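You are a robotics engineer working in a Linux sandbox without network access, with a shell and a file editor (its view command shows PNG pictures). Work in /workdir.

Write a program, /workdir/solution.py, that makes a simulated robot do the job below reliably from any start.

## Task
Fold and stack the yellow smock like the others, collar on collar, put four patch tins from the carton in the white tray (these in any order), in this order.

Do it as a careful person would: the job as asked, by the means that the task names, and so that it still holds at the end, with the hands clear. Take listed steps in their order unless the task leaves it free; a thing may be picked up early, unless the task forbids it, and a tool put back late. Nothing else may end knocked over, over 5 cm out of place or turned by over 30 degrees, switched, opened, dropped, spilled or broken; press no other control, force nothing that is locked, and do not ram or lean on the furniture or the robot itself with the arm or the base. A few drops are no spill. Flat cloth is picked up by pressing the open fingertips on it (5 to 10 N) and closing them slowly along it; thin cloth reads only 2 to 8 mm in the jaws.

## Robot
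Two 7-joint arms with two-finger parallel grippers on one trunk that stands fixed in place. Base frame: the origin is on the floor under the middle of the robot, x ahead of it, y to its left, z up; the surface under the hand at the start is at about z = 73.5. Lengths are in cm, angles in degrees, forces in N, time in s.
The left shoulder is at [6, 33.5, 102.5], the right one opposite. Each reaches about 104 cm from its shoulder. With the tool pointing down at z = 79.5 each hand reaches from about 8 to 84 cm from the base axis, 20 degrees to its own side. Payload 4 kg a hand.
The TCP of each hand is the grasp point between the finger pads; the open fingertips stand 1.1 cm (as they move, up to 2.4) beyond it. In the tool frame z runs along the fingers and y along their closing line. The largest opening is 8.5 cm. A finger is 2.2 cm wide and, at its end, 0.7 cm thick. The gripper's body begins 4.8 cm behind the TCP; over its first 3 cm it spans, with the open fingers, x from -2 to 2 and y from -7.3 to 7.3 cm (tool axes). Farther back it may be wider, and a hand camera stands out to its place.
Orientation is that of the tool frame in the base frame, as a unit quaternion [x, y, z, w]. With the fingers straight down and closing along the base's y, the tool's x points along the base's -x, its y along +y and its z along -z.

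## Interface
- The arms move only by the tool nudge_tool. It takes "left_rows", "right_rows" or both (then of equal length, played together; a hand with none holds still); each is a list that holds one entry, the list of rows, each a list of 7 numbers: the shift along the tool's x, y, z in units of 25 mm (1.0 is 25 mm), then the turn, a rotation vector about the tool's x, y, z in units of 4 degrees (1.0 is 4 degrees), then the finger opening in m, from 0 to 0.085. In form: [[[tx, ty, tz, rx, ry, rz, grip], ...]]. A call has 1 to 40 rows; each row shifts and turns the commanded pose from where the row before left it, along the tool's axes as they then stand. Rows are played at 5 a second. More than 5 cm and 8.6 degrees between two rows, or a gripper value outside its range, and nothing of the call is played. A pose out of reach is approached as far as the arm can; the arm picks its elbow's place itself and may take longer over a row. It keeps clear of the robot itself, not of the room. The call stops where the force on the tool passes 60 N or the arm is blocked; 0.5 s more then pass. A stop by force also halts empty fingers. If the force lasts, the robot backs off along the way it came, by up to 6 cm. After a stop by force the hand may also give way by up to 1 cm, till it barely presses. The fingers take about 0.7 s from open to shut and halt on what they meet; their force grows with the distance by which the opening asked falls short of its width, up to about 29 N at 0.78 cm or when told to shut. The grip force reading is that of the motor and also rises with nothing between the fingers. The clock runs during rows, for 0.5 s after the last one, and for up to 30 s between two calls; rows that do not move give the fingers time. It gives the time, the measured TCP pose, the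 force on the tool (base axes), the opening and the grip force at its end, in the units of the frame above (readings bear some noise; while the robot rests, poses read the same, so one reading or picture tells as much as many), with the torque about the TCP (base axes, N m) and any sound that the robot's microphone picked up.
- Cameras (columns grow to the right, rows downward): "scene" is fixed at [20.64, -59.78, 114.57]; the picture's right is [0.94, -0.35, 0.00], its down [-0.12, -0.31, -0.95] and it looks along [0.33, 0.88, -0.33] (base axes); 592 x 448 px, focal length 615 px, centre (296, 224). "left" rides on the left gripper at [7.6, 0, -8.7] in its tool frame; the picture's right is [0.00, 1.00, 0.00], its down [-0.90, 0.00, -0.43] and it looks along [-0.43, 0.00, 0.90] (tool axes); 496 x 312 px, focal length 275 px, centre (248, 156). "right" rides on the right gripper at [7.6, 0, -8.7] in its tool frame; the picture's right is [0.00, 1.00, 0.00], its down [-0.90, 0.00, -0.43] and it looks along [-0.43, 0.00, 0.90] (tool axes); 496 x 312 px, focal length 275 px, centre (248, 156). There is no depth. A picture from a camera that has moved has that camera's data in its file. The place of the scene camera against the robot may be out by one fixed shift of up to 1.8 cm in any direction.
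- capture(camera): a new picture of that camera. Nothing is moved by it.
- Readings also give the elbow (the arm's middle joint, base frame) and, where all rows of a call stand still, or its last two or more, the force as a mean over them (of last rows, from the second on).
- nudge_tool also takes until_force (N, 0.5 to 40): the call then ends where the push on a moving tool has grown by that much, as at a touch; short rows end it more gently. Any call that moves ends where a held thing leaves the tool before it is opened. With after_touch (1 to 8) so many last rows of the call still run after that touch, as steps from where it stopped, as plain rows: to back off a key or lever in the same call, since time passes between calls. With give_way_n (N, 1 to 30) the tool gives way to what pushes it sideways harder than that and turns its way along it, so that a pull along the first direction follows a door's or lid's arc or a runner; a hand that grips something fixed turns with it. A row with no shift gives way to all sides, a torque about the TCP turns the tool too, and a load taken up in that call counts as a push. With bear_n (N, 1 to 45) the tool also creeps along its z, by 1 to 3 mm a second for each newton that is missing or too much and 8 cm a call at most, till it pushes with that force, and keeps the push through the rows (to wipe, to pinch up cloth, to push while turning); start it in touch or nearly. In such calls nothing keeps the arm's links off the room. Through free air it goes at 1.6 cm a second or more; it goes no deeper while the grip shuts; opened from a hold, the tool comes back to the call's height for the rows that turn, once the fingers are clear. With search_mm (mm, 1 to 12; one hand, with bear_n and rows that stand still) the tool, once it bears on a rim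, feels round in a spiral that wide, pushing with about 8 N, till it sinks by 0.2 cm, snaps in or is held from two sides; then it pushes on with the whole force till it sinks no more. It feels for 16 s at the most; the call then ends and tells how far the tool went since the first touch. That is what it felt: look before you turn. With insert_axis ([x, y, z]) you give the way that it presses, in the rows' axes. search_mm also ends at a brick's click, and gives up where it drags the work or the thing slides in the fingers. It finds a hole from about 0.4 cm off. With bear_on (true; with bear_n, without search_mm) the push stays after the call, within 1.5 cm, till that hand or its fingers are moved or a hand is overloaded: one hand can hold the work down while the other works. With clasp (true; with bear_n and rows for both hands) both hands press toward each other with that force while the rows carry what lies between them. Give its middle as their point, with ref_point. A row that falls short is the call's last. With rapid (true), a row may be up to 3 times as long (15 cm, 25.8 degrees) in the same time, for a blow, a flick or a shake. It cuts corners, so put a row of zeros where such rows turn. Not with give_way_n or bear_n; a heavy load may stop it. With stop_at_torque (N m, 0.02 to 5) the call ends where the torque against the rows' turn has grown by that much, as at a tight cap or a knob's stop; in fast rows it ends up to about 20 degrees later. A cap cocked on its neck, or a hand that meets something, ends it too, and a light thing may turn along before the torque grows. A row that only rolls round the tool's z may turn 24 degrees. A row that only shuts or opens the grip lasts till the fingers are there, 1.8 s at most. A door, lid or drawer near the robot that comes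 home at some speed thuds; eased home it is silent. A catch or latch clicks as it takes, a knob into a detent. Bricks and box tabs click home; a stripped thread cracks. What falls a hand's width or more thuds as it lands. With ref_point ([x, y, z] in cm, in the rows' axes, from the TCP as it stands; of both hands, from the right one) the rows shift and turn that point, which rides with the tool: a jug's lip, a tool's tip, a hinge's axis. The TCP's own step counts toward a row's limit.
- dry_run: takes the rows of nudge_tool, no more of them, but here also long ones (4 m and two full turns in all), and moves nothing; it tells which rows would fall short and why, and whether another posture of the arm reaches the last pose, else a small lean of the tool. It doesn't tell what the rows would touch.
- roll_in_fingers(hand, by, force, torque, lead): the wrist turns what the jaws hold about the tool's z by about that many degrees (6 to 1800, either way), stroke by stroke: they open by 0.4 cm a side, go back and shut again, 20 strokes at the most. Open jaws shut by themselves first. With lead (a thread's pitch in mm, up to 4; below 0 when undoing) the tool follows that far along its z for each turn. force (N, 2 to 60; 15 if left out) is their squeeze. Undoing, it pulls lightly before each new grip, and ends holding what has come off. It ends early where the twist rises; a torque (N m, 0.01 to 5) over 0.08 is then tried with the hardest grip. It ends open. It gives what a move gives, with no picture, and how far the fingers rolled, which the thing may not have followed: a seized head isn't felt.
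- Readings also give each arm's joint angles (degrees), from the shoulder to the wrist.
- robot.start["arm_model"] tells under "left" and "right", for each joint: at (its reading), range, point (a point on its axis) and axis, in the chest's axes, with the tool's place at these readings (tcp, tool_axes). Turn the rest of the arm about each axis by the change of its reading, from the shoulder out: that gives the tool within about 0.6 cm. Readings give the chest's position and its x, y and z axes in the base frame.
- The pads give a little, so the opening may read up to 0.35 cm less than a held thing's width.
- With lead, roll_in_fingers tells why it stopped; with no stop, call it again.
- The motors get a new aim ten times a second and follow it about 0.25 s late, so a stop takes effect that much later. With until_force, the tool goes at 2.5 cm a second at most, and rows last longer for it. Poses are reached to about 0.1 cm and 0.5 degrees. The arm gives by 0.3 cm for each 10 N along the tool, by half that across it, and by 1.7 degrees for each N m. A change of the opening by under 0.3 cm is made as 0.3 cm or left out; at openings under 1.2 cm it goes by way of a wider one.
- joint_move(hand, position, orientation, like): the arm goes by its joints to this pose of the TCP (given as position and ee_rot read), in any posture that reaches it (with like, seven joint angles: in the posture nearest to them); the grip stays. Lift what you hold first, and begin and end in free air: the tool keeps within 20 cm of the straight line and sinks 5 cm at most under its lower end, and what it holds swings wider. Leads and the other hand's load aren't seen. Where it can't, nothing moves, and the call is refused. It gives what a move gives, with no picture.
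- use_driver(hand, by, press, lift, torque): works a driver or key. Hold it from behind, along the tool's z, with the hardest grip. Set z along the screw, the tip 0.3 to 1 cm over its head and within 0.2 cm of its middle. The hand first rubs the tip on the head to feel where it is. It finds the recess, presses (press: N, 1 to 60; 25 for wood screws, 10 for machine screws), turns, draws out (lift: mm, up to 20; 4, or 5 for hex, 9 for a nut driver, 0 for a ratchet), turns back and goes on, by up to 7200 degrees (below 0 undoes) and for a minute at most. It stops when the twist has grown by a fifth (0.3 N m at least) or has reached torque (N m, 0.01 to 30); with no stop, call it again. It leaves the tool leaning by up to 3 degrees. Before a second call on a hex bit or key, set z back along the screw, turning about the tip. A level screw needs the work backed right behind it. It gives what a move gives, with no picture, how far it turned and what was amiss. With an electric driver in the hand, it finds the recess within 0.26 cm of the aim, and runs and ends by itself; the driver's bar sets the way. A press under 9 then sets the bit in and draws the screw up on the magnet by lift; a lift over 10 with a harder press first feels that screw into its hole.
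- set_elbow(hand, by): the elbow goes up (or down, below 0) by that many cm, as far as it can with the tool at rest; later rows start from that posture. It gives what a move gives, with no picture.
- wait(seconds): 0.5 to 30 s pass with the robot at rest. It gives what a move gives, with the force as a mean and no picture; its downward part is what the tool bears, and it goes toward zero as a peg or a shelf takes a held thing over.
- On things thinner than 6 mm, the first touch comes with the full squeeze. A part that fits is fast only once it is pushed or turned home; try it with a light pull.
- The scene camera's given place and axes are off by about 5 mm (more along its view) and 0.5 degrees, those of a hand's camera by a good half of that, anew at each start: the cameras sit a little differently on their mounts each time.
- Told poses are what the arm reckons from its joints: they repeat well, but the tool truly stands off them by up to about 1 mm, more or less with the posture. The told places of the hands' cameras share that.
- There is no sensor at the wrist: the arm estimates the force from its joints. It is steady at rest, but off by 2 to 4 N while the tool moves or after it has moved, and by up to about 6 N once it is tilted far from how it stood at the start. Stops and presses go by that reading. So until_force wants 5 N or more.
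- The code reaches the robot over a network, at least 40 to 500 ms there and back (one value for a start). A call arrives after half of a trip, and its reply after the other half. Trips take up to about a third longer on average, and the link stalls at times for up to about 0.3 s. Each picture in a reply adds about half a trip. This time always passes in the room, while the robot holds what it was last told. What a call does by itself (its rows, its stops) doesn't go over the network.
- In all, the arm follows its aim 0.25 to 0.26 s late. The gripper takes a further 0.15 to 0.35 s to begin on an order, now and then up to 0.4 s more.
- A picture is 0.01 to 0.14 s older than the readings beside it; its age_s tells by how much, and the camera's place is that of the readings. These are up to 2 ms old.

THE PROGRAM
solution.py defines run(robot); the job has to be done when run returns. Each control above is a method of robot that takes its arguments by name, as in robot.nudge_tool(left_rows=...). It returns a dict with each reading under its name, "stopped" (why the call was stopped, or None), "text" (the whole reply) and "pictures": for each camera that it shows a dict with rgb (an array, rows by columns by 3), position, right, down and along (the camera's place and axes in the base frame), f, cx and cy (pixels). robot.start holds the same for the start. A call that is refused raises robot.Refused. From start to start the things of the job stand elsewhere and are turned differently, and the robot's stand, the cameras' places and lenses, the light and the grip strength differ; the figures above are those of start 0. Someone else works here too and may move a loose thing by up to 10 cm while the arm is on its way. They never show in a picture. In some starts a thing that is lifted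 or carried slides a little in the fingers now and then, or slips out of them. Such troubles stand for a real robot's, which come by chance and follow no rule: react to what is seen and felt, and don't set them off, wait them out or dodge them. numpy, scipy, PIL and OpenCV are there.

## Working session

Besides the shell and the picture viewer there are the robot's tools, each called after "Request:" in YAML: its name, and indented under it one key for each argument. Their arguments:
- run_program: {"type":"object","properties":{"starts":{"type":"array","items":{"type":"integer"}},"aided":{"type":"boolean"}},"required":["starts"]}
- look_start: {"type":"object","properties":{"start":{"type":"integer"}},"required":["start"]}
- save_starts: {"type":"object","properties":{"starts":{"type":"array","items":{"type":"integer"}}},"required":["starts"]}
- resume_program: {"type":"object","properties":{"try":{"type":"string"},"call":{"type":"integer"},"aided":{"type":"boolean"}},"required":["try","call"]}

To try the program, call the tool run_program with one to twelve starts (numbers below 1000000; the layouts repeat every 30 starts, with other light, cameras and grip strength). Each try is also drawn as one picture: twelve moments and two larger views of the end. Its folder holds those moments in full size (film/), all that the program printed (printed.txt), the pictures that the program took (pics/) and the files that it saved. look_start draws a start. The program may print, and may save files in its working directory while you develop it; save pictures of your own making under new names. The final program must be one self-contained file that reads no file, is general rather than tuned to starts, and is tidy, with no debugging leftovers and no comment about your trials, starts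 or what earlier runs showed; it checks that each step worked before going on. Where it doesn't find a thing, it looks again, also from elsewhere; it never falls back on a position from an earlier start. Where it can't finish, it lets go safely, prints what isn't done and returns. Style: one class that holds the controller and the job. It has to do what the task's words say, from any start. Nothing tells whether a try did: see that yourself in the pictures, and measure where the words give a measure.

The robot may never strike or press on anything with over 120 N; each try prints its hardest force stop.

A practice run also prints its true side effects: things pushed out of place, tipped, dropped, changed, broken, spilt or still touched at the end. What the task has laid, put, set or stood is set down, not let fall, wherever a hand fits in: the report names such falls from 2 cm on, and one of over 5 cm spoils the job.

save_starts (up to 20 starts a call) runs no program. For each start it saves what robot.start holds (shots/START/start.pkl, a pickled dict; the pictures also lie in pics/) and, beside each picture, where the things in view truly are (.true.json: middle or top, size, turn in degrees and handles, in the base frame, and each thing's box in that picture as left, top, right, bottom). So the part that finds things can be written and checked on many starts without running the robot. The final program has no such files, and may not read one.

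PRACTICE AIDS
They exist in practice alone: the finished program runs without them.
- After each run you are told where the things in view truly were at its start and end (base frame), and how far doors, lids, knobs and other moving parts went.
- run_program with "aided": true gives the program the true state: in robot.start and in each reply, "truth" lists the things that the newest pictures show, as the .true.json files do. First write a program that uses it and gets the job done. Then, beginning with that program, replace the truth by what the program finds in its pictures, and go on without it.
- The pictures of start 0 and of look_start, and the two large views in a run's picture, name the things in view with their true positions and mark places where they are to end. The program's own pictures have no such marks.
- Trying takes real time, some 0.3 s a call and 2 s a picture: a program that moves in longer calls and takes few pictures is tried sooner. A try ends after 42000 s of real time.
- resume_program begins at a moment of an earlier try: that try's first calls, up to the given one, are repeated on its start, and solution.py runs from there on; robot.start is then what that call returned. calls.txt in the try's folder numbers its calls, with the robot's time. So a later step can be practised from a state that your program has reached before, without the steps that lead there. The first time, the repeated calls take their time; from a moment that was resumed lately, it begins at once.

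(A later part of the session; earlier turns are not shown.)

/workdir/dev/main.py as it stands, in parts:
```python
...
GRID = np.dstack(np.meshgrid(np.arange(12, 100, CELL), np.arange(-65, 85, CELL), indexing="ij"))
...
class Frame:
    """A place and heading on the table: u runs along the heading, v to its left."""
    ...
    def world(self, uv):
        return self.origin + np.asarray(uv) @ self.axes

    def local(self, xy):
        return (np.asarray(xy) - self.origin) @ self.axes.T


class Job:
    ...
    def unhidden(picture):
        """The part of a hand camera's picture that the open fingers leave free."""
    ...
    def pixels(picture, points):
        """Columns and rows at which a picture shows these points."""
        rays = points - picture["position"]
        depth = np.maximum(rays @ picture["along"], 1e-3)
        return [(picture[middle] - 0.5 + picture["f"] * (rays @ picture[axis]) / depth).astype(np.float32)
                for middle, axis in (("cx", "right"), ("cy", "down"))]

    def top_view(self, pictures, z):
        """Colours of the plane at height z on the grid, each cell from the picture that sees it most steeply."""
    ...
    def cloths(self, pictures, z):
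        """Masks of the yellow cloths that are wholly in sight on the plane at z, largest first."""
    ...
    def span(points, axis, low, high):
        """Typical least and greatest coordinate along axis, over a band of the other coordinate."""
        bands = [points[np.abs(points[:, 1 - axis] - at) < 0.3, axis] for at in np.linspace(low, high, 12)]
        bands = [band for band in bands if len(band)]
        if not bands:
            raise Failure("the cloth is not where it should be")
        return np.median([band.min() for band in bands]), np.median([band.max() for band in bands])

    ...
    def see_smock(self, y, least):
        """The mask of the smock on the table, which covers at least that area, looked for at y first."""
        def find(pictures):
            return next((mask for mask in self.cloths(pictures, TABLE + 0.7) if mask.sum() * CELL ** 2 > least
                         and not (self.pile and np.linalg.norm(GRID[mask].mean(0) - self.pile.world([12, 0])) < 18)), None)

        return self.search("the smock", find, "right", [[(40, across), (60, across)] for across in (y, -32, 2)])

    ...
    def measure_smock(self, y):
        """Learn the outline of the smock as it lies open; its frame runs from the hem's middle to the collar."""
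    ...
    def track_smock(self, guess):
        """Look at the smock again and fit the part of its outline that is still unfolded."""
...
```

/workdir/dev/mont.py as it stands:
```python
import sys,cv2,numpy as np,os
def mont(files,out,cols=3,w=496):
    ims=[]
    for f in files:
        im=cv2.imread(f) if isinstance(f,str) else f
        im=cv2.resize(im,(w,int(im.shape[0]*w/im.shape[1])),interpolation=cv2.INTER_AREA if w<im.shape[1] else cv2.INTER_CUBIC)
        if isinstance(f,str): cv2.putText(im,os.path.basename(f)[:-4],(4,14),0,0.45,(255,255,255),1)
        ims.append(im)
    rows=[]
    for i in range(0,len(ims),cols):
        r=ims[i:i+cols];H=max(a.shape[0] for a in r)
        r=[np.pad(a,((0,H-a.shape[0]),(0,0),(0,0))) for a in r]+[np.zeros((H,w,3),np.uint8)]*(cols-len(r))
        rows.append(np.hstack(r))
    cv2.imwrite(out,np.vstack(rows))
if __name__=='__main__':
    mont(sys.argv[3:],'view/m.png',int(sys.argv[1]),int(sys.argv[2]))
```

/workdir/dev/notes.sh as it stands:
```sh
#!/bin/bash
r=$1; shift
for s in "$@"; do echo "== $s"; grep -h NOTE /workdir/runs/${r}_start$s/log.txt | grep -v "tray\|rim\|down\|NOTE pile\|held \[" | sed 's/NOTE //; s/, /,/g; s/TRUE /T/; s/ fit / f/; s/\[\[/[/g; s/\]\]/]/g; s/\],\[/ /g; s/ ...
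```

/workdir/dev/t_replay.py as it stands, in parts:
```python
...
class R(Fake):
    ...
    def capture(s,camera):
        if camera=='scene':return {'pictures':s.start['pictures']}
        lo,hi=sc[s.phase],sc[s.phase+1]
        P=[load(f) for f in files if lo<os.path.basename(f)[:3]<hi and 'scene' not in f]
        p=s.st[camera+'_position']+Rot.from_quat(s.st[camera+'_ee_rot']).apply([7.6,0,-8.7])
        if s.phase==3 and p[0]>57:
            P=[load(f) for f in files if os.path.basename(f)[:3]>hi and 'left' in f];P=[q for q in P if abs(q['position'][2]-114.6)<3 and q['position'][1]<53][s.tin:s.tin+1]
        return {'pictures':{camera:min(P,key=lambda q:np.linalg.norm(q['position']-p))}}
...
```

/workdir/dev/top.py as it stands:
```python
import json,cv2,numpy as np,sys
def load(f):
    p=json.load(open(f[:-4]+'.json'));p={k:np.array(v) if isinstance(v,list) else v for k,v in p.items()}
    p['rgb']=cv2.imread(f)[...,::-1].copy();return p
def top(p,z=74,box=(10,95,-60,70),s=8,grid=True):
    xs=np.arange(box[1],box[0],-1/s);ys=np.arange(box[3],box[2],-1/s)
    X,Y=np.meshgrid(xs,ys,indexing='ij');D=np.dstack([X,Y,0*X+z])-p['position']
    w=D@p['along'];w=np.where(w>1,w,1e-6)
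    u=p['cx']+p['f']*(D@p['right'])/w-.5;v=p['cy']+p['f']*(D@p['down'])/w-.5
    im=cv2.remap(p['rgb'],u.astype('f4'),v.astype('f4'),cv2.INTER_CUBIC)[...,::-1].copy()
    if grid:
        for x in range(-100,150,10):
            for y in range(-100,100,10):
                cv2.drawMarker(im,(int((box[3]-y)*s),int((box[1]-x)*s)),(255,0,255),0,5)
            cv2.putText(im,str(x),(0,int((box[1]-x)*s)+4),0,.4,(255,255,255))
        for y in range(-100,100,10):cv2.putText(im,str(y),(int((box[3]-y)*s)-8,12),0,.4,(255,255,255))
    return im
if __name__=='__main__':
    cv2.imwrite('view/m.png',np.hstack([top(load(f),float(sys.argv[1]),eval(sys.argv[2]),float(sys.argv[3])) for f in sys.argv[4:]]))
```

View /workdir/runs/016_start172/film.png

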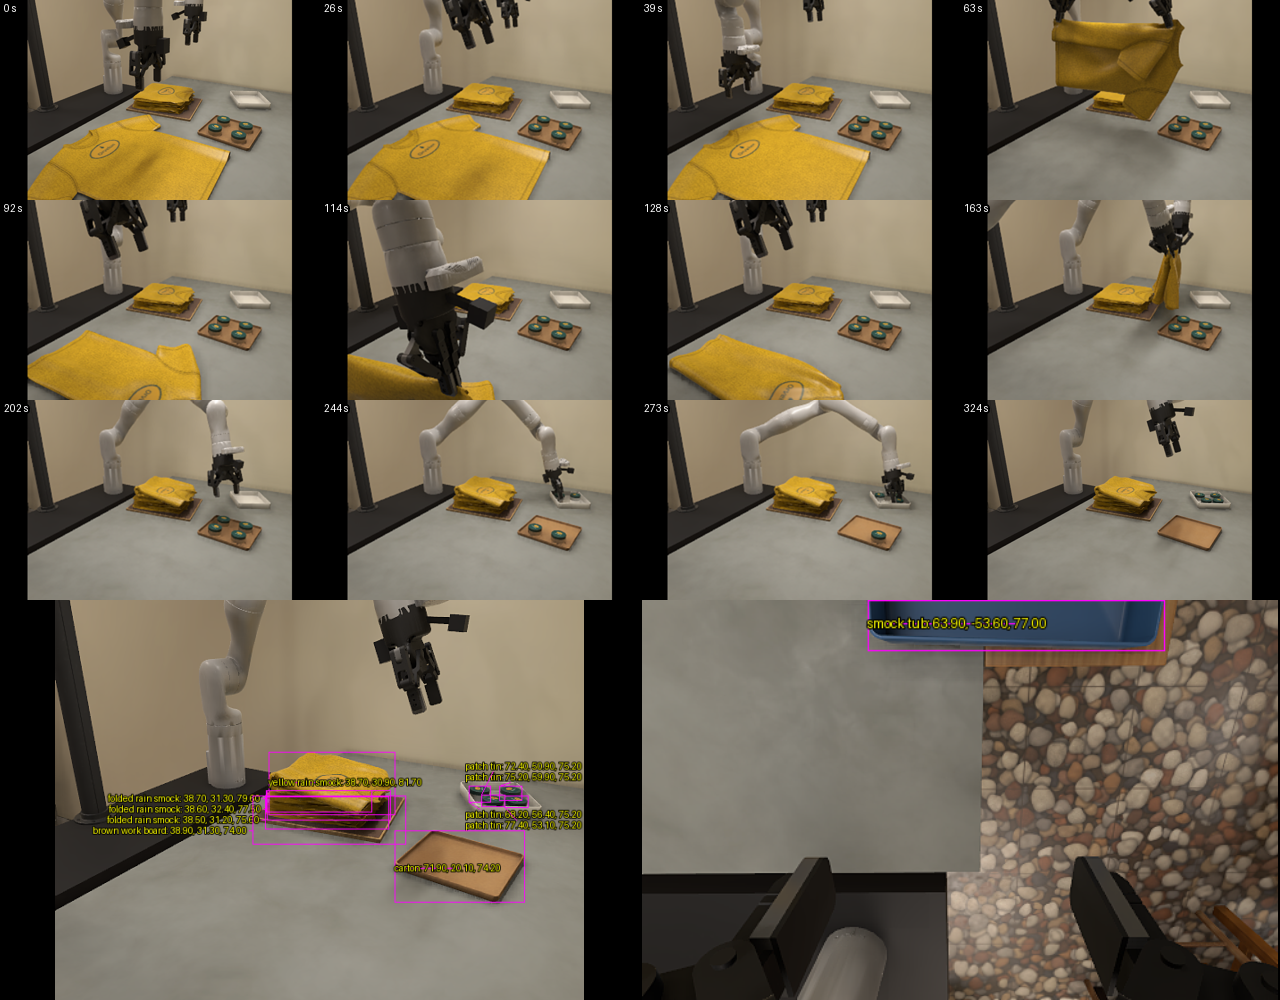

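```bash
cd /workdir; cat > dev/piles.py <<'Q'
# top views of the stacked smock with the true pile outline (cyan) and +2.5 cm (red)
import sys;sys.path[:0]=['/workdir/dev']
import cv2,glob,numpy as np,json,os
from top import load
from mont import mont
import main as S
j=S.Job.__new__(S.Job)
run=sys.argv[1];A=[]
for s in sys.argv[2:]:
    d=f'runs/{run}_start{s}/pics/'
    T=[x for f in glob.glob(f'shots/{int(s)%30}/**/*.true.json',recursive=True) for x in json.load(open(f))['things'] if x['name']=='folded rain smock']
    p=max(T,key=lambda x:x['centre'][2]);F=S.Frame(p['centre'][:2],p['yaw']+90)
    r=sorted(glob.glob(d+'*_right.png'))[-1][-13:-10]
    L=[load(f) for f in sorted(glob.glob(d+'*_left.png')) if f[-12:-9]>r][:2]
    L.sort(key=lambda q:-F.local(q['position'][:2])[1])
    sc=9;R=19;us=np.arange(R,-R,-1/sc);U,V=np.meshgrid(us,us,indexing='ij');W=np.insert(F.world(np.dstack([U,V])),2,82.3,axis=2)
    ims=[cv2.remap(q['rgb'],*j.pixels(q,W),cv2.INTER_CUBIC) for q in L]
    im=np.where((V>0)[...,None],ims[0],ims[1])[...,::-1].copy()
    m=j.cloths(L,82.6);m=min(m,key=lambda m:np.linalg.norm(S.GRID[m].mean(0)-F.origin)) if m else None
    for e,c in((0,(255,255,0)),(2.5,(0,0,255))):
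        cv2.rectangle(im,(int((R-11.45-e)*sc),int((R-12.85-e)*sc)),(int((R+11.45+e)*sc),int((R+12.85+e)*sc)),c,1)
    cv2.putText(im,str(s),(4,14),0,.5,(255,255,255))
    if m is not None:
        c=F.local(S.GRID[m]);print(s,'u',c[:,0].min().round(1),c[:,0].max().round(1),'v',c[:,1].min().round(1),c[:,1].max().round(1),'size',np.ptp(c,axis=0).round(1),'typ v',np.round(j.span(c,1,-9,7),1))
    A.append(im)
mont(A,'view/m.png',4,342)
Q
python3 dev/piles.py 016 150 151 153 154 158 160 162 165 171 172 175 177
```

```text
(no output)
```

View /workdir/view/m.png

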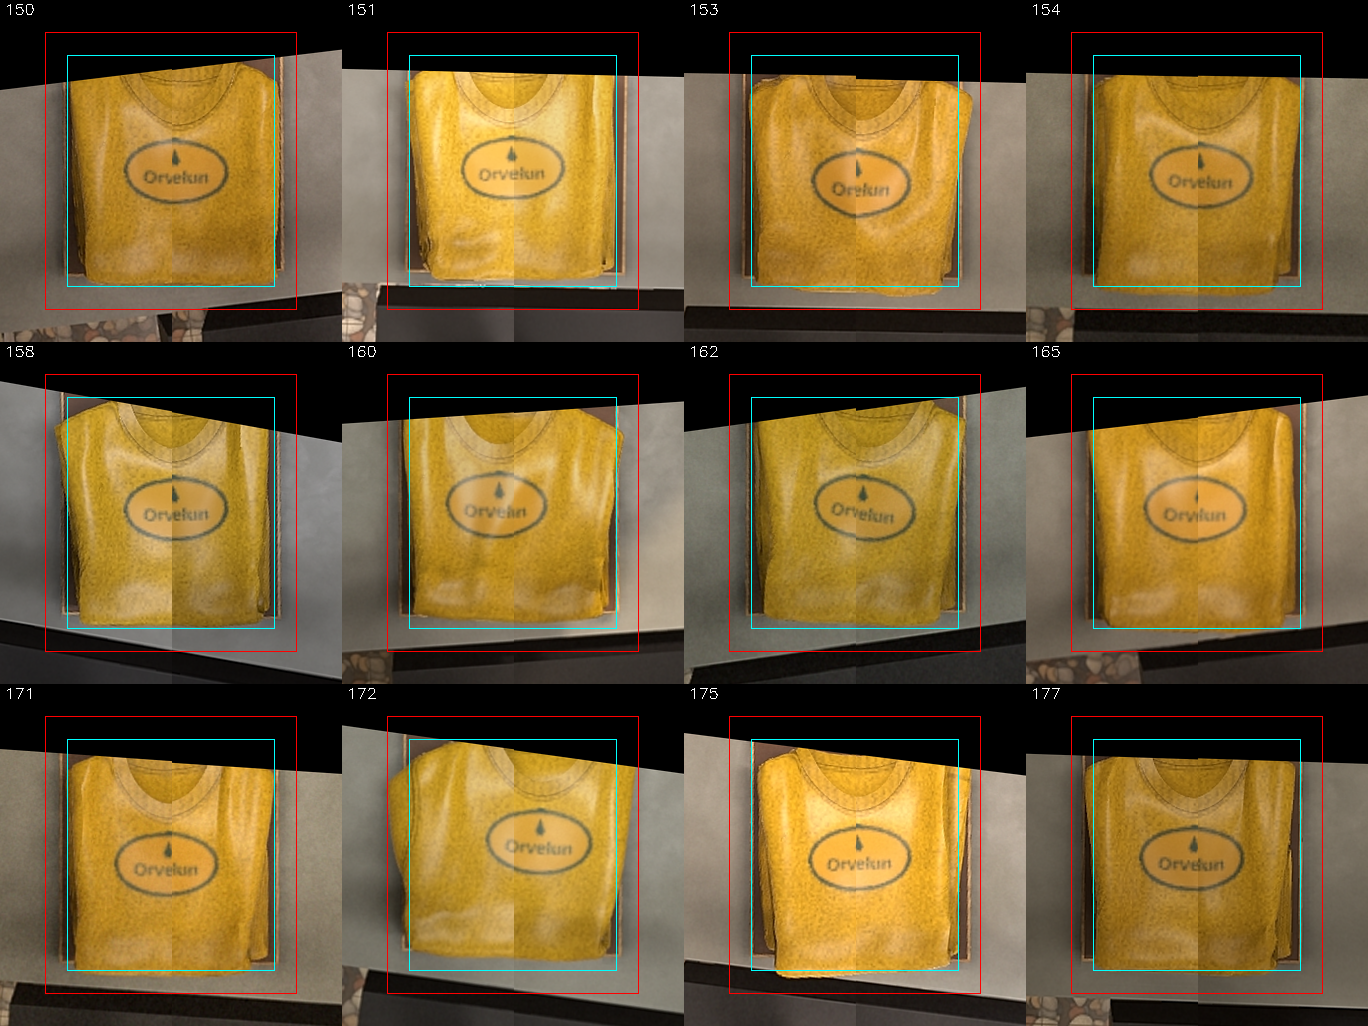

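```bash
cd /workdir; sed -i 's/if f\[-12:-9\]>r\]\[:2\]/if f[-12:-9]>r][:4]/; s/    L.sort(key=.*/    ALL=L;L=sorted(L[-2:] if max(q["position"][0] for q in L)<60 else L[:2],key=lambda q:-F.local(q["position"][:2])[1])/; s/j.cloths(L,82.6)/j.cloths(ALL,82.6)/' dev/piles.py; python3 dev/piles.py 016 150 151 153 154 158 160 162 165 171 172 175 177; cp view/m.png view/piles.png
cat > dev/stages.py <<'Q'
import sys;sys.path[:0]=['/workdir/dev']
import cv2,glob,numpy as np
from mont import mont
import main as S
from top import load
j=S.Job.__new__(S.Job)
run=sys.argv[1];A=[]
for s in sys.argv[2:]:
    fs=sorted(glob.glob(f'runs/{run}_start{s}/pics/*_right.png'))[1:];P=[(int(f[-13:-10]),load(f)) for f in fs]
    G=[]
    for n,p in P:
        if p['position'][2]<108:continue
        if G and n-G[-1][-1][0]<5:G[-1].append((n,p))
        else:G.append([(n,p)])
    for g in G[1:]:
        c,seen=j.top_view([p for _,p in g],74.2);m=j.cloths([p for _,p in g],74.2);y=S.GRID[m[0]].mean(0)[1] if m else -15
        k=int((y+65)/.25);im=np.clip(c[28:284,max(0,k-100):k+100],0,255).astype('u1')[::-1,::-1,::-1].copy();im=cv2.resize(im,None,fx=1.6,fy=1.6);cv2.putText(im,f'{s} {g[0][0]}',(4,14),0,.5,(255,255,255));A.append(im)
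mont(A,'view/m.png',min(len(A),6),250 if len(A)>4 else 340)
Q
python3 dev/stages.py 016 172 153 154 158 171 177
```

```text
150 u -12.6 13.2 v -12.2 11.4 size [25.8 23.6] typ v [-12.1  11. ]
153 u -13.7 12.2 v -12.9 11.9 size [25.9 24.8] typ v [-11.4  11.5]
154 u -13.6 12.6 v -11.8 12.0 size [26.2 23.8] typ v [-10.6  11.6]
171 u -13.4 12.5 v -11.5 11.9 size [25.9 23.4] typ v [-10.8  11.5]
175 u -13.8 12.5 v -12.9 11.0 size [26.3 24. ] typ v [-11.9  10.7]
177 u -13.3 12.9 v -10.8 12.6 size [26.2 23.4] typ v [-10.5  11.8]
```

View /workdir/view/m.png

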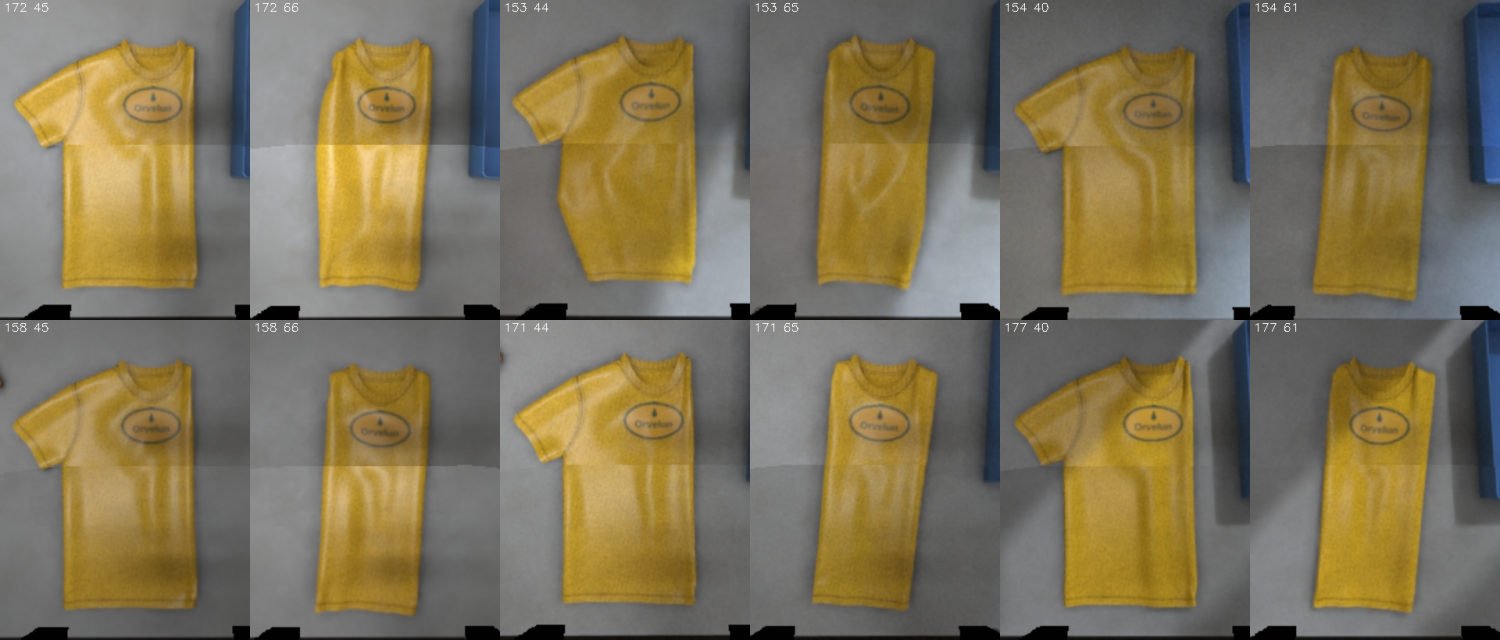

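```bash
cd /workdir; for s in 172 158 171; do echo == $s; sed -n 38,58p runs/016_start$s/calls.txt | awk '{printf "%s:%s(%.1f)%s ", $1, $2, $2-p, substr($4,1,1); p=$2}'; echo; done; d=runs/016_start172; python3 dev/mont.py 3 496 $d/film/05_114s.png $d/film/06_128s.png $d/film/07_163s.png $d/pics/051_left.png $d/pics/052_right.png $d/pics/068_right.png; head -3 $d/calls.txt
```

```text
== 172
38:103.6(103.6)j 39:103.8(0.2)c 40:104.1(0.3)c 41:106.1(2.0)n 42:107.8(1.7)n 43:110.7(2.9)n 44:113.9(3.2)n 45:117.6(3.7)n 46:120.0(2.4)n 47:123.0(3.0)n 48:126.2(3.2)n 49:128.1(1.9)n 50:128.3(0.2)c 51:130.0(1.7)n 52:130.2(0.2)c 53:131.5(1.3)n 54:131.7(0.2)c 55:142.1(10.4)j 56:148.7(6.6)j 57:148.8(0.1)c 58:149.1(0.3)c 
== 158
38:109.4(109.4)j 39:109.7(0.3)c 40:110.1(0.4)c 41:112.3(2.2)n 42:114.0(1.7)n 43:117.2(3.2)n 44:120.2(3.0)n 45:123.9(3.7)n 46:127.0(3.1)n 47:130.2(3.2)n 48:133.3(3.1)n 49:135.4(2.1)n 50:135.7(0.3)c 51:137.6(1.9)n 52:137.8(0.2)c 53:139.3(1.5)n 54:139.6(0.3)c 55:150.0(10.4)j 56:157.2(7.2)j 57:157.4(0.2)c 58:157.8(0.4)c 
== 171
38:95.6(95.6)j 39:95.7(0.1)c 40:95.9(0.2)c 41:98.0(2.1)n 42:99.5(1.5)n 43:106.3(6.8)n 44:109.4(3.1)n 45:113.3(3.9)n 46:115.0(1.7)n 47:117.3(2.3)n 48:120.2(2.9)n 49:122.2(2.0)n 50:122.3(0.1)c 51:124.2(1.9)n 52:124.4(0.2)c 53:125.6(1.2)n 54:125.8(0.2)c 55:135.9(10.1)j 56:142.4(6.5)j 57:142.5(0.1)c 58:142.7(0.2)c 
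1 1.2 s nudge_tool
2 10.1 s joint_move
3 19.9 s joint_move
```

View /workdir/view/m.png

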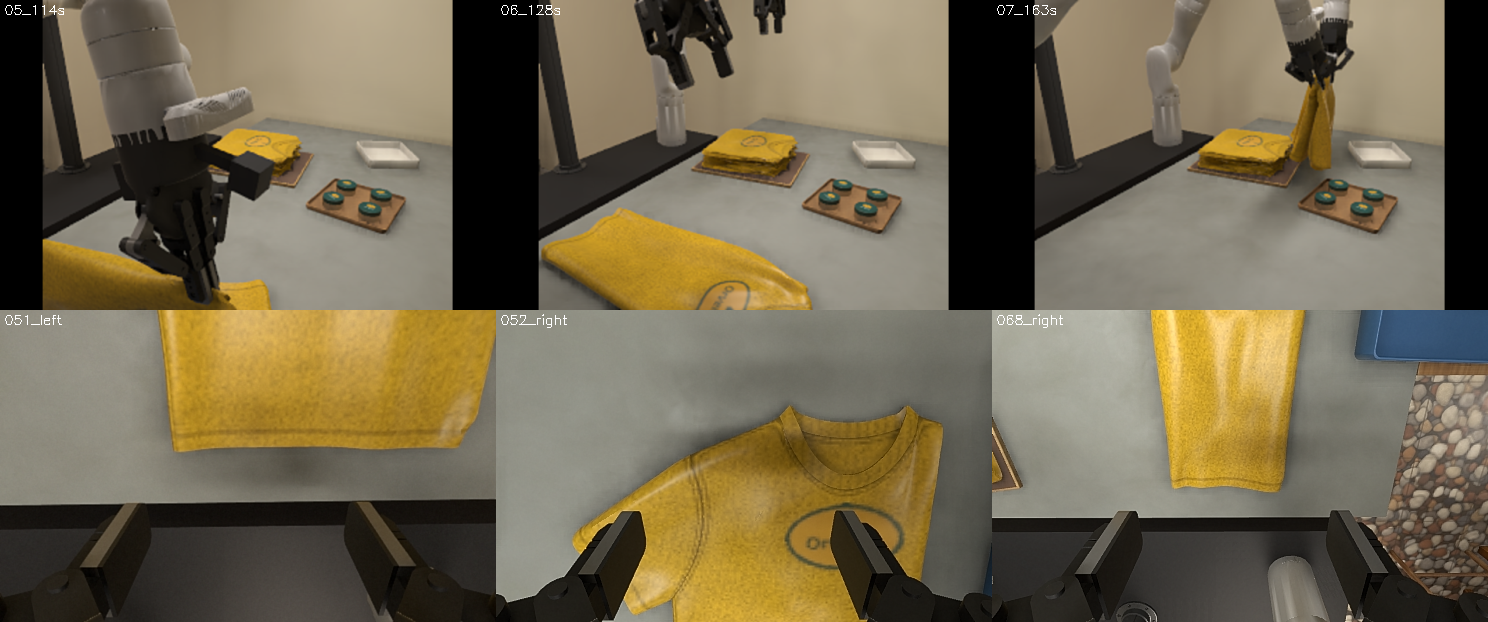

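```bash
cd /workdir; cat > solution.py <<'Q'
def run(robot):
    s = robot.start
    print({k: s[k] for k in s if k.split("_")[-1] in ("position", "opening", "force")}, s["stopped"])
    for c in ("scene", "left", "right"):
        robot.capture(camera=c)
Q
```

```text
(no output)
```

Request:
resume_program:
  try: "016_start172"
  call: 45

```text
start 172: the program ran to its end; ended at 118 s after 3 calls; force stops 0; side effects: smock is still touched; picture: runs/017_start172/film.png
truly, at the start (base frame, cm): yellow rain smock middle [49.2, -12.0, 73.9], its own corners (two of the hem, then the upper outer ends) [[74.7, -30.7, 74.2], [75.5, 5.0, 74.7], [37.4, 15.4, 74.5], [36.2, -38.9, 74.5]], the middle of its top edge [26.8, -11.5, 73.7], 100% lying open; patch tin middle [67.1, 16.5, 75.2], turned -37.0 degrees; white tray top [72.9, 55.2, 73.9], turned -63.0 degrees; patch tin middle [68.1, 24.8, 75.2], turned 9.0 degrees; patch tin middle [76.8, 23.8, 75.2], turned 32.0 degrees; patch tin middle [75.8, 15.4, 75.2], turned -14.0 degrees; folded rain smock middle [38.8, 31.3, 79.6], turned -82.0 degrees; folded rain smock middle [38.6, 32.4, 77.5], turned -82.0 degrees; folded rain smock middle [38.5, 31.2, 75.6], turned -83.0 degrees; brown work board middle [38.9, 31.3, 74.0], turned -83.0 degrees; carton middle [71.9, 20.1, 74.2], turned -7.0 degrees; order tray middle [72.9, 55.2, 75.0], turned -63.0 degrees
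truly, at the end (base frame, cm): yellow rain smock middle [51.7, -21.2, 74.5], its own corners (two of the hem, then the upper outer ends) [[27.0, -16.0, 73.7], [26.5, -22.4, 73.7], [65.4, -16.2, 73.6], [59.0, -21.7, 74.0]], the middle of its top edge [73.8, -23.1, 73.7], 54% lying open; patch tin middle [67.1, 16.5, 75.2], turned -37.0 degrees; white tray top [72.9, 55.2, 73.9], turned -63.0 degrees; patch tin middle [68.1, 24.8, 75.2], turned 9.0 degrees; patch tin middle [76.8, 23.8, 75.2], turned 32.0 degrees; patch tin middle [75.8, 15.4, 75.2], turned -14.0 degrees; carton middle [71.9, 20.1, 74.2], turned -7.0 degrees; folded rain smock middle [38.5, 31.2, 75.6], turned -83.0 degrees; folded rain smock middle [38.8, 31.3, 79.6], turned -82.0 degrees; brown work board middle [38.9, 31.3, 74.0], turned -83.0 degrees; folded rain smock middle [38.6, 32.4, 77.5], turned -82.0 degrees
{'left_position': [28.02, -10.91, 76.91], 'left_contact_force': [2.7, -1.0, 0.9], 'left_opening': 0.77, 'left_finger_force': 14.9, 'right_position': [69.34, -14.78, 76.92], 'right_contact_force': [-4.4, -1.7, 0.7], 'right_opening': 0.41, 'right_finger_force': 23.3} None
```

```bash
cd /workdir; cp dev/main.py solution.py; d=runs/017_start172; ls $d/pics | grep png; python3 dev/mont.py 3 496 $(ls $d/pics/*.png | tail -3); bash dev/notes.sh 012 74 79 65 | head -40
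```

```text
061_scene.png
062_left.png
063_right.png
== 74
layout 14 {'SLACK': 5}
fold -1 8.4 d [4.0,4.0] [-8.6,17.9 -8.0,18.0 -7.7,26.7] f0.13 [ 0.9 -1. ] T([-0.3,17.9 0.1,-0.2 34.3,-2.7 37.6,26.9 47.8,0.5],76.4)
fold 1 10.5 d [3.4,0.6] [-10.4,8.7 -10.8,8.4 -11.3,9.0] f0.23 [-0.1  3. ] T([-0.3,2.8 1.6,-1.1 36.1,-8.1 38.1,-6.4 48.0,-0.6],76.6)
packet u -0.8 25.2 v [-11.0,10.5 -11.2,11.1 -11.8,11.4] max -12.0 11.5 off 0.9 T([22.9,3.9 21.9,-1.0 18.9,2.2 14.5,-5.1 23.7,-0.6],84.2)
SHORT 275.0 stopped in row 2 (left hand): the held thing left the tool; 
== 79
layout 19 {'SLACK': 5}
fold -1 8.3 d [4.0,4.0] [-8.8,18.2 -8.1,18.2 -8.1,26.5] f0.15 [ 0.3 -0.6] T([-0.2,17.9 0.5,-0.4 37.4,8.4 37.7,26.7 48.0,0.0],76.0)
fold 1 10.4 d [2.8,-0.4] [-8.4,11.0 -9.1,11.0 -10.0,10.4] f0.13 [-0.1  1. ] T([0.1,4.9 1.6,0.8 39.3,5.6 36.7,-4.3 48.0,-0.4],76.3)
packet u -0.3 26.0 v [-11.1,10.7 -11.1,11.2 -10.9,11.4] max -11.2 11.5 off 1.3 T([22.9,4.1 22.5,-2.8 17.5,4.1 14.4,-3.7 23.9,0.4],84.1)
SHORT 218.9 stopped in row 7 (left hand): the held thing left the tool; 
== 65
layout 5 {'SLACK': 3}
fold -1 8.4 d [4.0,4.0] [-8.9,17.9 -8.2,18.1 -8.2,26.3] f0.15 [-0.4 -0.2] T([0.3,17.6 0.5,-1.3 38.9,9.0 38.0,26.4 48.4,-0.3],76.1)
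fold 1 10.5 d [2.8,-0.4] [-8.9,11.9 -9.1,11.6 -9.5,11.0] f0.13 [-0.4  1. ] T([0.8,7.1 0.8,-1.6 39.4,6.5 36.1,-3.1 48.3,-0.3],76.7)
packet u -1.5 24.6 v [-11.0,10.5 -11.7,11.1 -12.3,11.9] max -12.4 12.0 off 1.5 T([21.1,5.6 21.0,-2.8 16.3,4.0 15.3,-1.5 23.6,-1.4],84.8)
```

View /workdir/view/m.png

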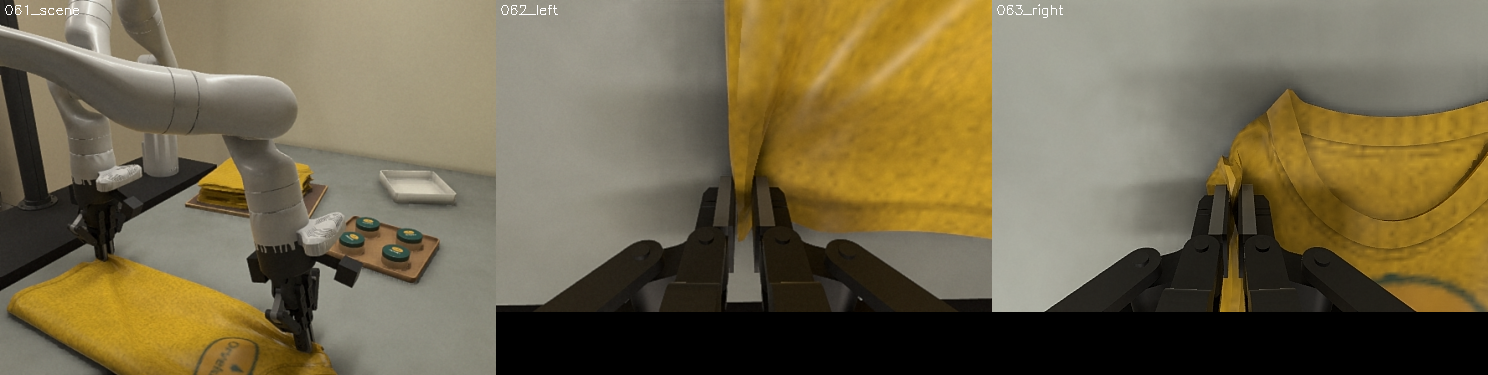

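```bash
cd /workdir; cat > dev/edges.py <<'Q'
# offline: drags and edges of each fold, from the recorded pictures
import sys;sys.path[:0]=['/workdir/dev']
import glob,numpy as np,main as S,json,pickle
from top import load
run=sys.argv[1]
for s in sys.argv[2:]:
    d=f'runs/{run}_start{s}/pics/'
    P=[(int(f[-13:-10]),load(f)) for f in sorted(glob.glob(d+'*_right.png'))[1:]];G=[]
    for n,p in P:
        if p['position'][2]<108:continue
        if G and n-G[-1][-1][0]<5:G[-1].append((n,p))
        else:G.append([(n,p)])
    if len(G)<3:print(s,'groups',len(G));continue
    j=S.Job.__new__(S.Job);j.rise=j.go=lambda*a:0;j.pile=S.Frame([0,0],0)
    def use(g):j.see_smock=lambda y,l:j.cloths([p for _,p in g],74.2)[0]
    use(G[0][-2:]);j.measure_smock(0)
    half=10.35;turn=abs(j.smock.angle)>90;side,drag=(-1,4.0) if turn else (1,6.5)
    out=[]
    for k,(sd,v) in enumerate(((side,half-2),(-side,half+.1))):
        j.shape=j.shape[sd*j.shape[:,1]<v-2];use(G[1+k])
        m=j.see_smock(0,0);c=S.GRID[m].mean(0)
        g=S.Frame([25.5,c[1]-3],0) if turn and k==0 else S.Frame(j.smock.world([0,sd*((drag if k==0 else dr.mean())+1)]),j.smock.angle)
        j.track_smock(g);cells=j.smock.local(S.GRID[j.mask])
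        e1=np.array([j.span(cells*[1,side],1,u,u+8)[1] for u in range(2,35,8)]);e2=np.array([j.span(cells*[1,-side],1,u,u+8)[1] for u in range(2,35,8)])
        if k==0:dr=np.clip(2*(half+np.array([.2,-.4])-e1[[0,-1]]-[.3,2]),[0,-2],[5,3]);out+=['e1',e1[[0,2,4]].round(1),'drag',dr.round(1)]
        else:out+=['-> e1',e1[[0,2,4]].round(1),'e2',e2.round(1),'ang %.0f'%j.smock.angle]
    print(s,'T' if turn else '-',*out)
Q
python3 dev/edges.py 016 150 151 153 154 158 160 162 165 171 172 175 177; for s in 62 65 66 67 69 71 73 74 76 78 79 86; do bash dev/notes.sh 012 $s | grep "^fold\|^packet" | tail -2 | sed 's/ T(.*//' | tr '\n' ' ' | sed "s/^/$s /; s/packet u//" ; echo; done
```

```text
150 - e1 [8.6 8.3 8.2] drag [ 3.2 -0.5] -> e1 [ 9.6 10.2 11.1] e2 [10.7 10.6 10.6 10.7 10.4] ang -0
151 - e1 [8.7 9.1 8.3] drag [ 3.1 -0.7] -> e1 [11.3 11.  10.3] e2 [9.4 9.2 9.1 9.3 9.7] ang 10
153 T e1 [6.9 7.8 8. ] drag [ 5. -0.] -> e1 [ 9.6 10.4 10.6] e2 [10.2 10.4 10.6 10.8 10.9] ang -4
154 T e1 [8.8 8.3 8.1] drag [ 3.  -0.2] -> e1 [9.1 9.3 9.5] e2 [11.2 10.8 10.7 10.5 10.3] ang -4
158 T e1 [8.6 8.  8.1] drag [ 3.2 -0.3] -> e1 [ 9.2  9.6 10. ] e2 [11.  10.7 10.7 10.5 10.4] ang -2
160 - e1 [8.9 8.6 8.3] drag [ 2.6 -0.7] -> e1 [10.7 10.5 10.3] e2 [ 8.9  9.5 10.  10.2 10.3] ang 10
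162 - e1 [9.8 9.3 8.3] drag [ 0.9 -0.7] -> e1 [8.1 9.4 9.8] e2 [13.  11.8 10.5 10.  10.1] ang 2
165 - e1 [8.6 8.8 8.1] drag [ 3.2 -0.3] -> e1 [ 9.8 10.  10. ] e2 [11.3 11.  10.7 10.7 10.6] ang 7
171 T e1 [8.3 8.1 7.8] drag [3.8 0.3] -> e1 [ 9.4 10.  11. ] e2 [10.   9.8  9.8  9.7  9.8] ang -5
172 T e1 [8.9 8.2 8.1] drag [ 2.7 -0.3] -> e1 [8.8 9.  9.4] e2 [11.4 12.  12.8 12.9 12. ] ang -3
175 - e1 [8.7 8.7 8.5] drag [ 3.1 -1. ] -> e1 [9.1 9.1 9. ] e2 [11.4 11.  10.7 10.7 10.7] ang 6
177 T e1 [8.5 7.7 7.7] drag [3.5 0.4] -> e1 [ 9.7 10.2 10.8] e2 [10.1 10.  10.   9.9  9.9] ang -4
62 fold -1 10.4 d [2.8,-0.1] [-11.6,8.9 -10.7,9.2 -10.6,9.4] f0.16 [-0.5 -1.2]  -1.5 25.2 v [-11.0,10.5 -11.3,11.1 -12.1,11.4] max -12.1 11.6 off 1.5 
65 fold 1 10.5 d [2.8,-0.4] [-8.9,11.9 -9.1,11.6 -9.5,11.0] f0.13 [-0.4  1. ]  -1.5 24.6 v [-11.0,10.5 -11.7,11.1 -12.3,11.9] max -12.4 12.0 off 1.5 
66 fold 1 10.4 d [2.7,-1.5] [-9.4,11.5 -9.2,11.1 -9.2,10.7] f0.16 [-0.2  1.9]  -0.2 24.8 v [-11.5,10.5 -12.2,11.2 -12.7,11.5] max -12.7 11.8 off 1.6 
67 fold -1 10.5 d [2.8,-0.4] [-10.3,8.9 -10.2,9.6 -10.0,10.0] f0.17 [-0.2 -1.6]  -1.2 25.3 v [-11.1,10.5 -11.2,11.2 -11.6,11.3] max -11.7 11.5 off 1.2 
69 fold 1 10.5 d [3.2,0.2] [-9.3,11.4 -9.5,11.0 -9.6,10.7] f0.11 [-0.   1.3]  -1.1 25.5 v [-11.2,10.4 -11.6,11.1 -12.1,12.0] max -12.2 12.1 off 1.1 
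71 fold 1 10.5 d [2.0,-0.2] [-8.4,8.8 -9.5,8.7 -10.6,10.2] f0.46 [0.2 2.5]  -0.7 25.8 v [-11.2,10.5 -11.1,11.1 -11.6,11.3] max -12.1 11.6 off 1.1 
73 fold -1 10.4 d [3.7,-0.2] [-9.7,9.4 -9.7,9.9 -9.7,10.8] f0.12 [-0.8 -3.7]  -0.5 25.0 v [-11.1,10.4 -11.1,11.1 -11.6,11.4] max -11.9 11.4 off 0.9 
74 fold 1 10.5 d [3.4,0.6] [-10.4,8.7 -10.8,8.4 -11.3,9.0] f0.23 [-0.1  3. ]  -0.8 25.2 v [-11.0,10.5 -11.2,11.1 -11.8,11.4] max -12.0 11.5 off 0.9 
76 fold -1 10.4 d [2.5,0.1] [-12.1,10.0 -11.1,10.0 -10.7,10.3] f0.16 [-0.1 -1. ]  -1.2 24.8 v [-11.2,11.2 -11.2,11.6 -10.9,12.5] max -11.3 12.8 off 1.7 
78 fold -1 10.5 d [4.0,-0.5] [-12.1,7.2 -10.8,8.6 -10.2,9.4] f0.23 [-0.6 -0.7]  0.4 26.9 v [-11.0,10.4 -11.1,11.2 -11.6,11.4] max -11.7 11.6 off 2.1 
79 fold 1 10.4 d [2.8,-0.4] [-8.4,11.0 -9.1,11.0 -10.0,10.4] f0.13 [-0.1  1. ]  -0.3 26.0 v [-11.1,10.7 -11.1,11.2 -10.9,11.4] max -11.2 11.5 off 1.3 
86 fold -1 10.5 d [3.0,-0.1] [-11.3,9.9 -11.1,10.1 -11.0,10.3] f0.14 [-0.2 -1.8]  -0.8 25.7 v [-11.1,11.2 -11.1,11.4 -11.1,12.2] max -11.3 12.5 off 1.4 
```

```bash
cd /workdir; python3 - <<'Q'
s=open('dev/piles.py').read()
import re
a=s.index("    L=[load(f)");b=s.index("    sc=9")
s=s[:a]+'''    L=[load(f) for f in sorted(glob.glob(d+'*_left.png')) if f[-12:-9]>r][:5]
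    ALL=L=[q for q in L if q['position'][2]>117.5 and q['position'][0]<63]
'''+s[b:]
a=s.index("    ims=[");b=s.index("    m=j.cloths")
s=s[:a]+'''    im=np.zeros(U.shape+(3,),'u1');best=np.zeros(U.shape)
    for q in L:
        px=j.pixels(q,W);w=(cv2.remap(j.unhidden(q),*px,1)>.99)/np.linalg.norm(W-q['position'],axis=2)
        im[w>best]=cv2.remap(q['rgb'],*px,cv2.INTER_CUBIC)[...,::-1][w>best];best=np.maximum(best,w)
'''+s[b:]
open('dev/piles.py','w').write(s)
Q
python3 dev/piles.py 016 150 151 153 154 158 160 162 165 171 172 175 177
```

```text
150 u -12.6 13.2 v -12.2 11.4 size [25.8 23.6] typ v [-12.1  11. ]
151 u -12.0 13.9 v -11.4 12.0 size [25.8 23.4] typ v [-11.2  10.9]
153 u -13.7 12.2 v -12.9 11.9 size [25.9 24.8] typ v [-11.4  11.5]
154 u -13.6 12.6 v -11.8 12.0 size [26.2 23.8] typ v [-10.6  11.6]
158 u -12.5 14.0 v -11.0 13.0 size [26.5 24. ] typ v [-10.9  11.4]
160 u -12.0 14.7 v -12.1 12.4 size [26.7 24.5] typ v [-10.9  11.7]
162 u -12.5 14.2 v -12.3 11.5 size [26.6 23.9] typ v [-11.2  11.1]
165 u -13.2 13.8 v -11.0 12.3 size [26.9 23.4] typ v [-10.9  11.4]
171 u -13.4 12.5 v -11.5 11.9 size [25.9 23.4] typ v [-10.8  11.5]
172 u -11.7 15.0 v -13.7 13.9 size [26.6 27.6] typ v [-12.2  12.8]
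175 u -13.8 12.5 v -12.9 11.0 size [26.3 24. ] typ v [-11.9  10.7]
177 u -13.3 13.1 v -10.8 12.6 size [26.4 23.4] typ v [-10.5  11.8]
```

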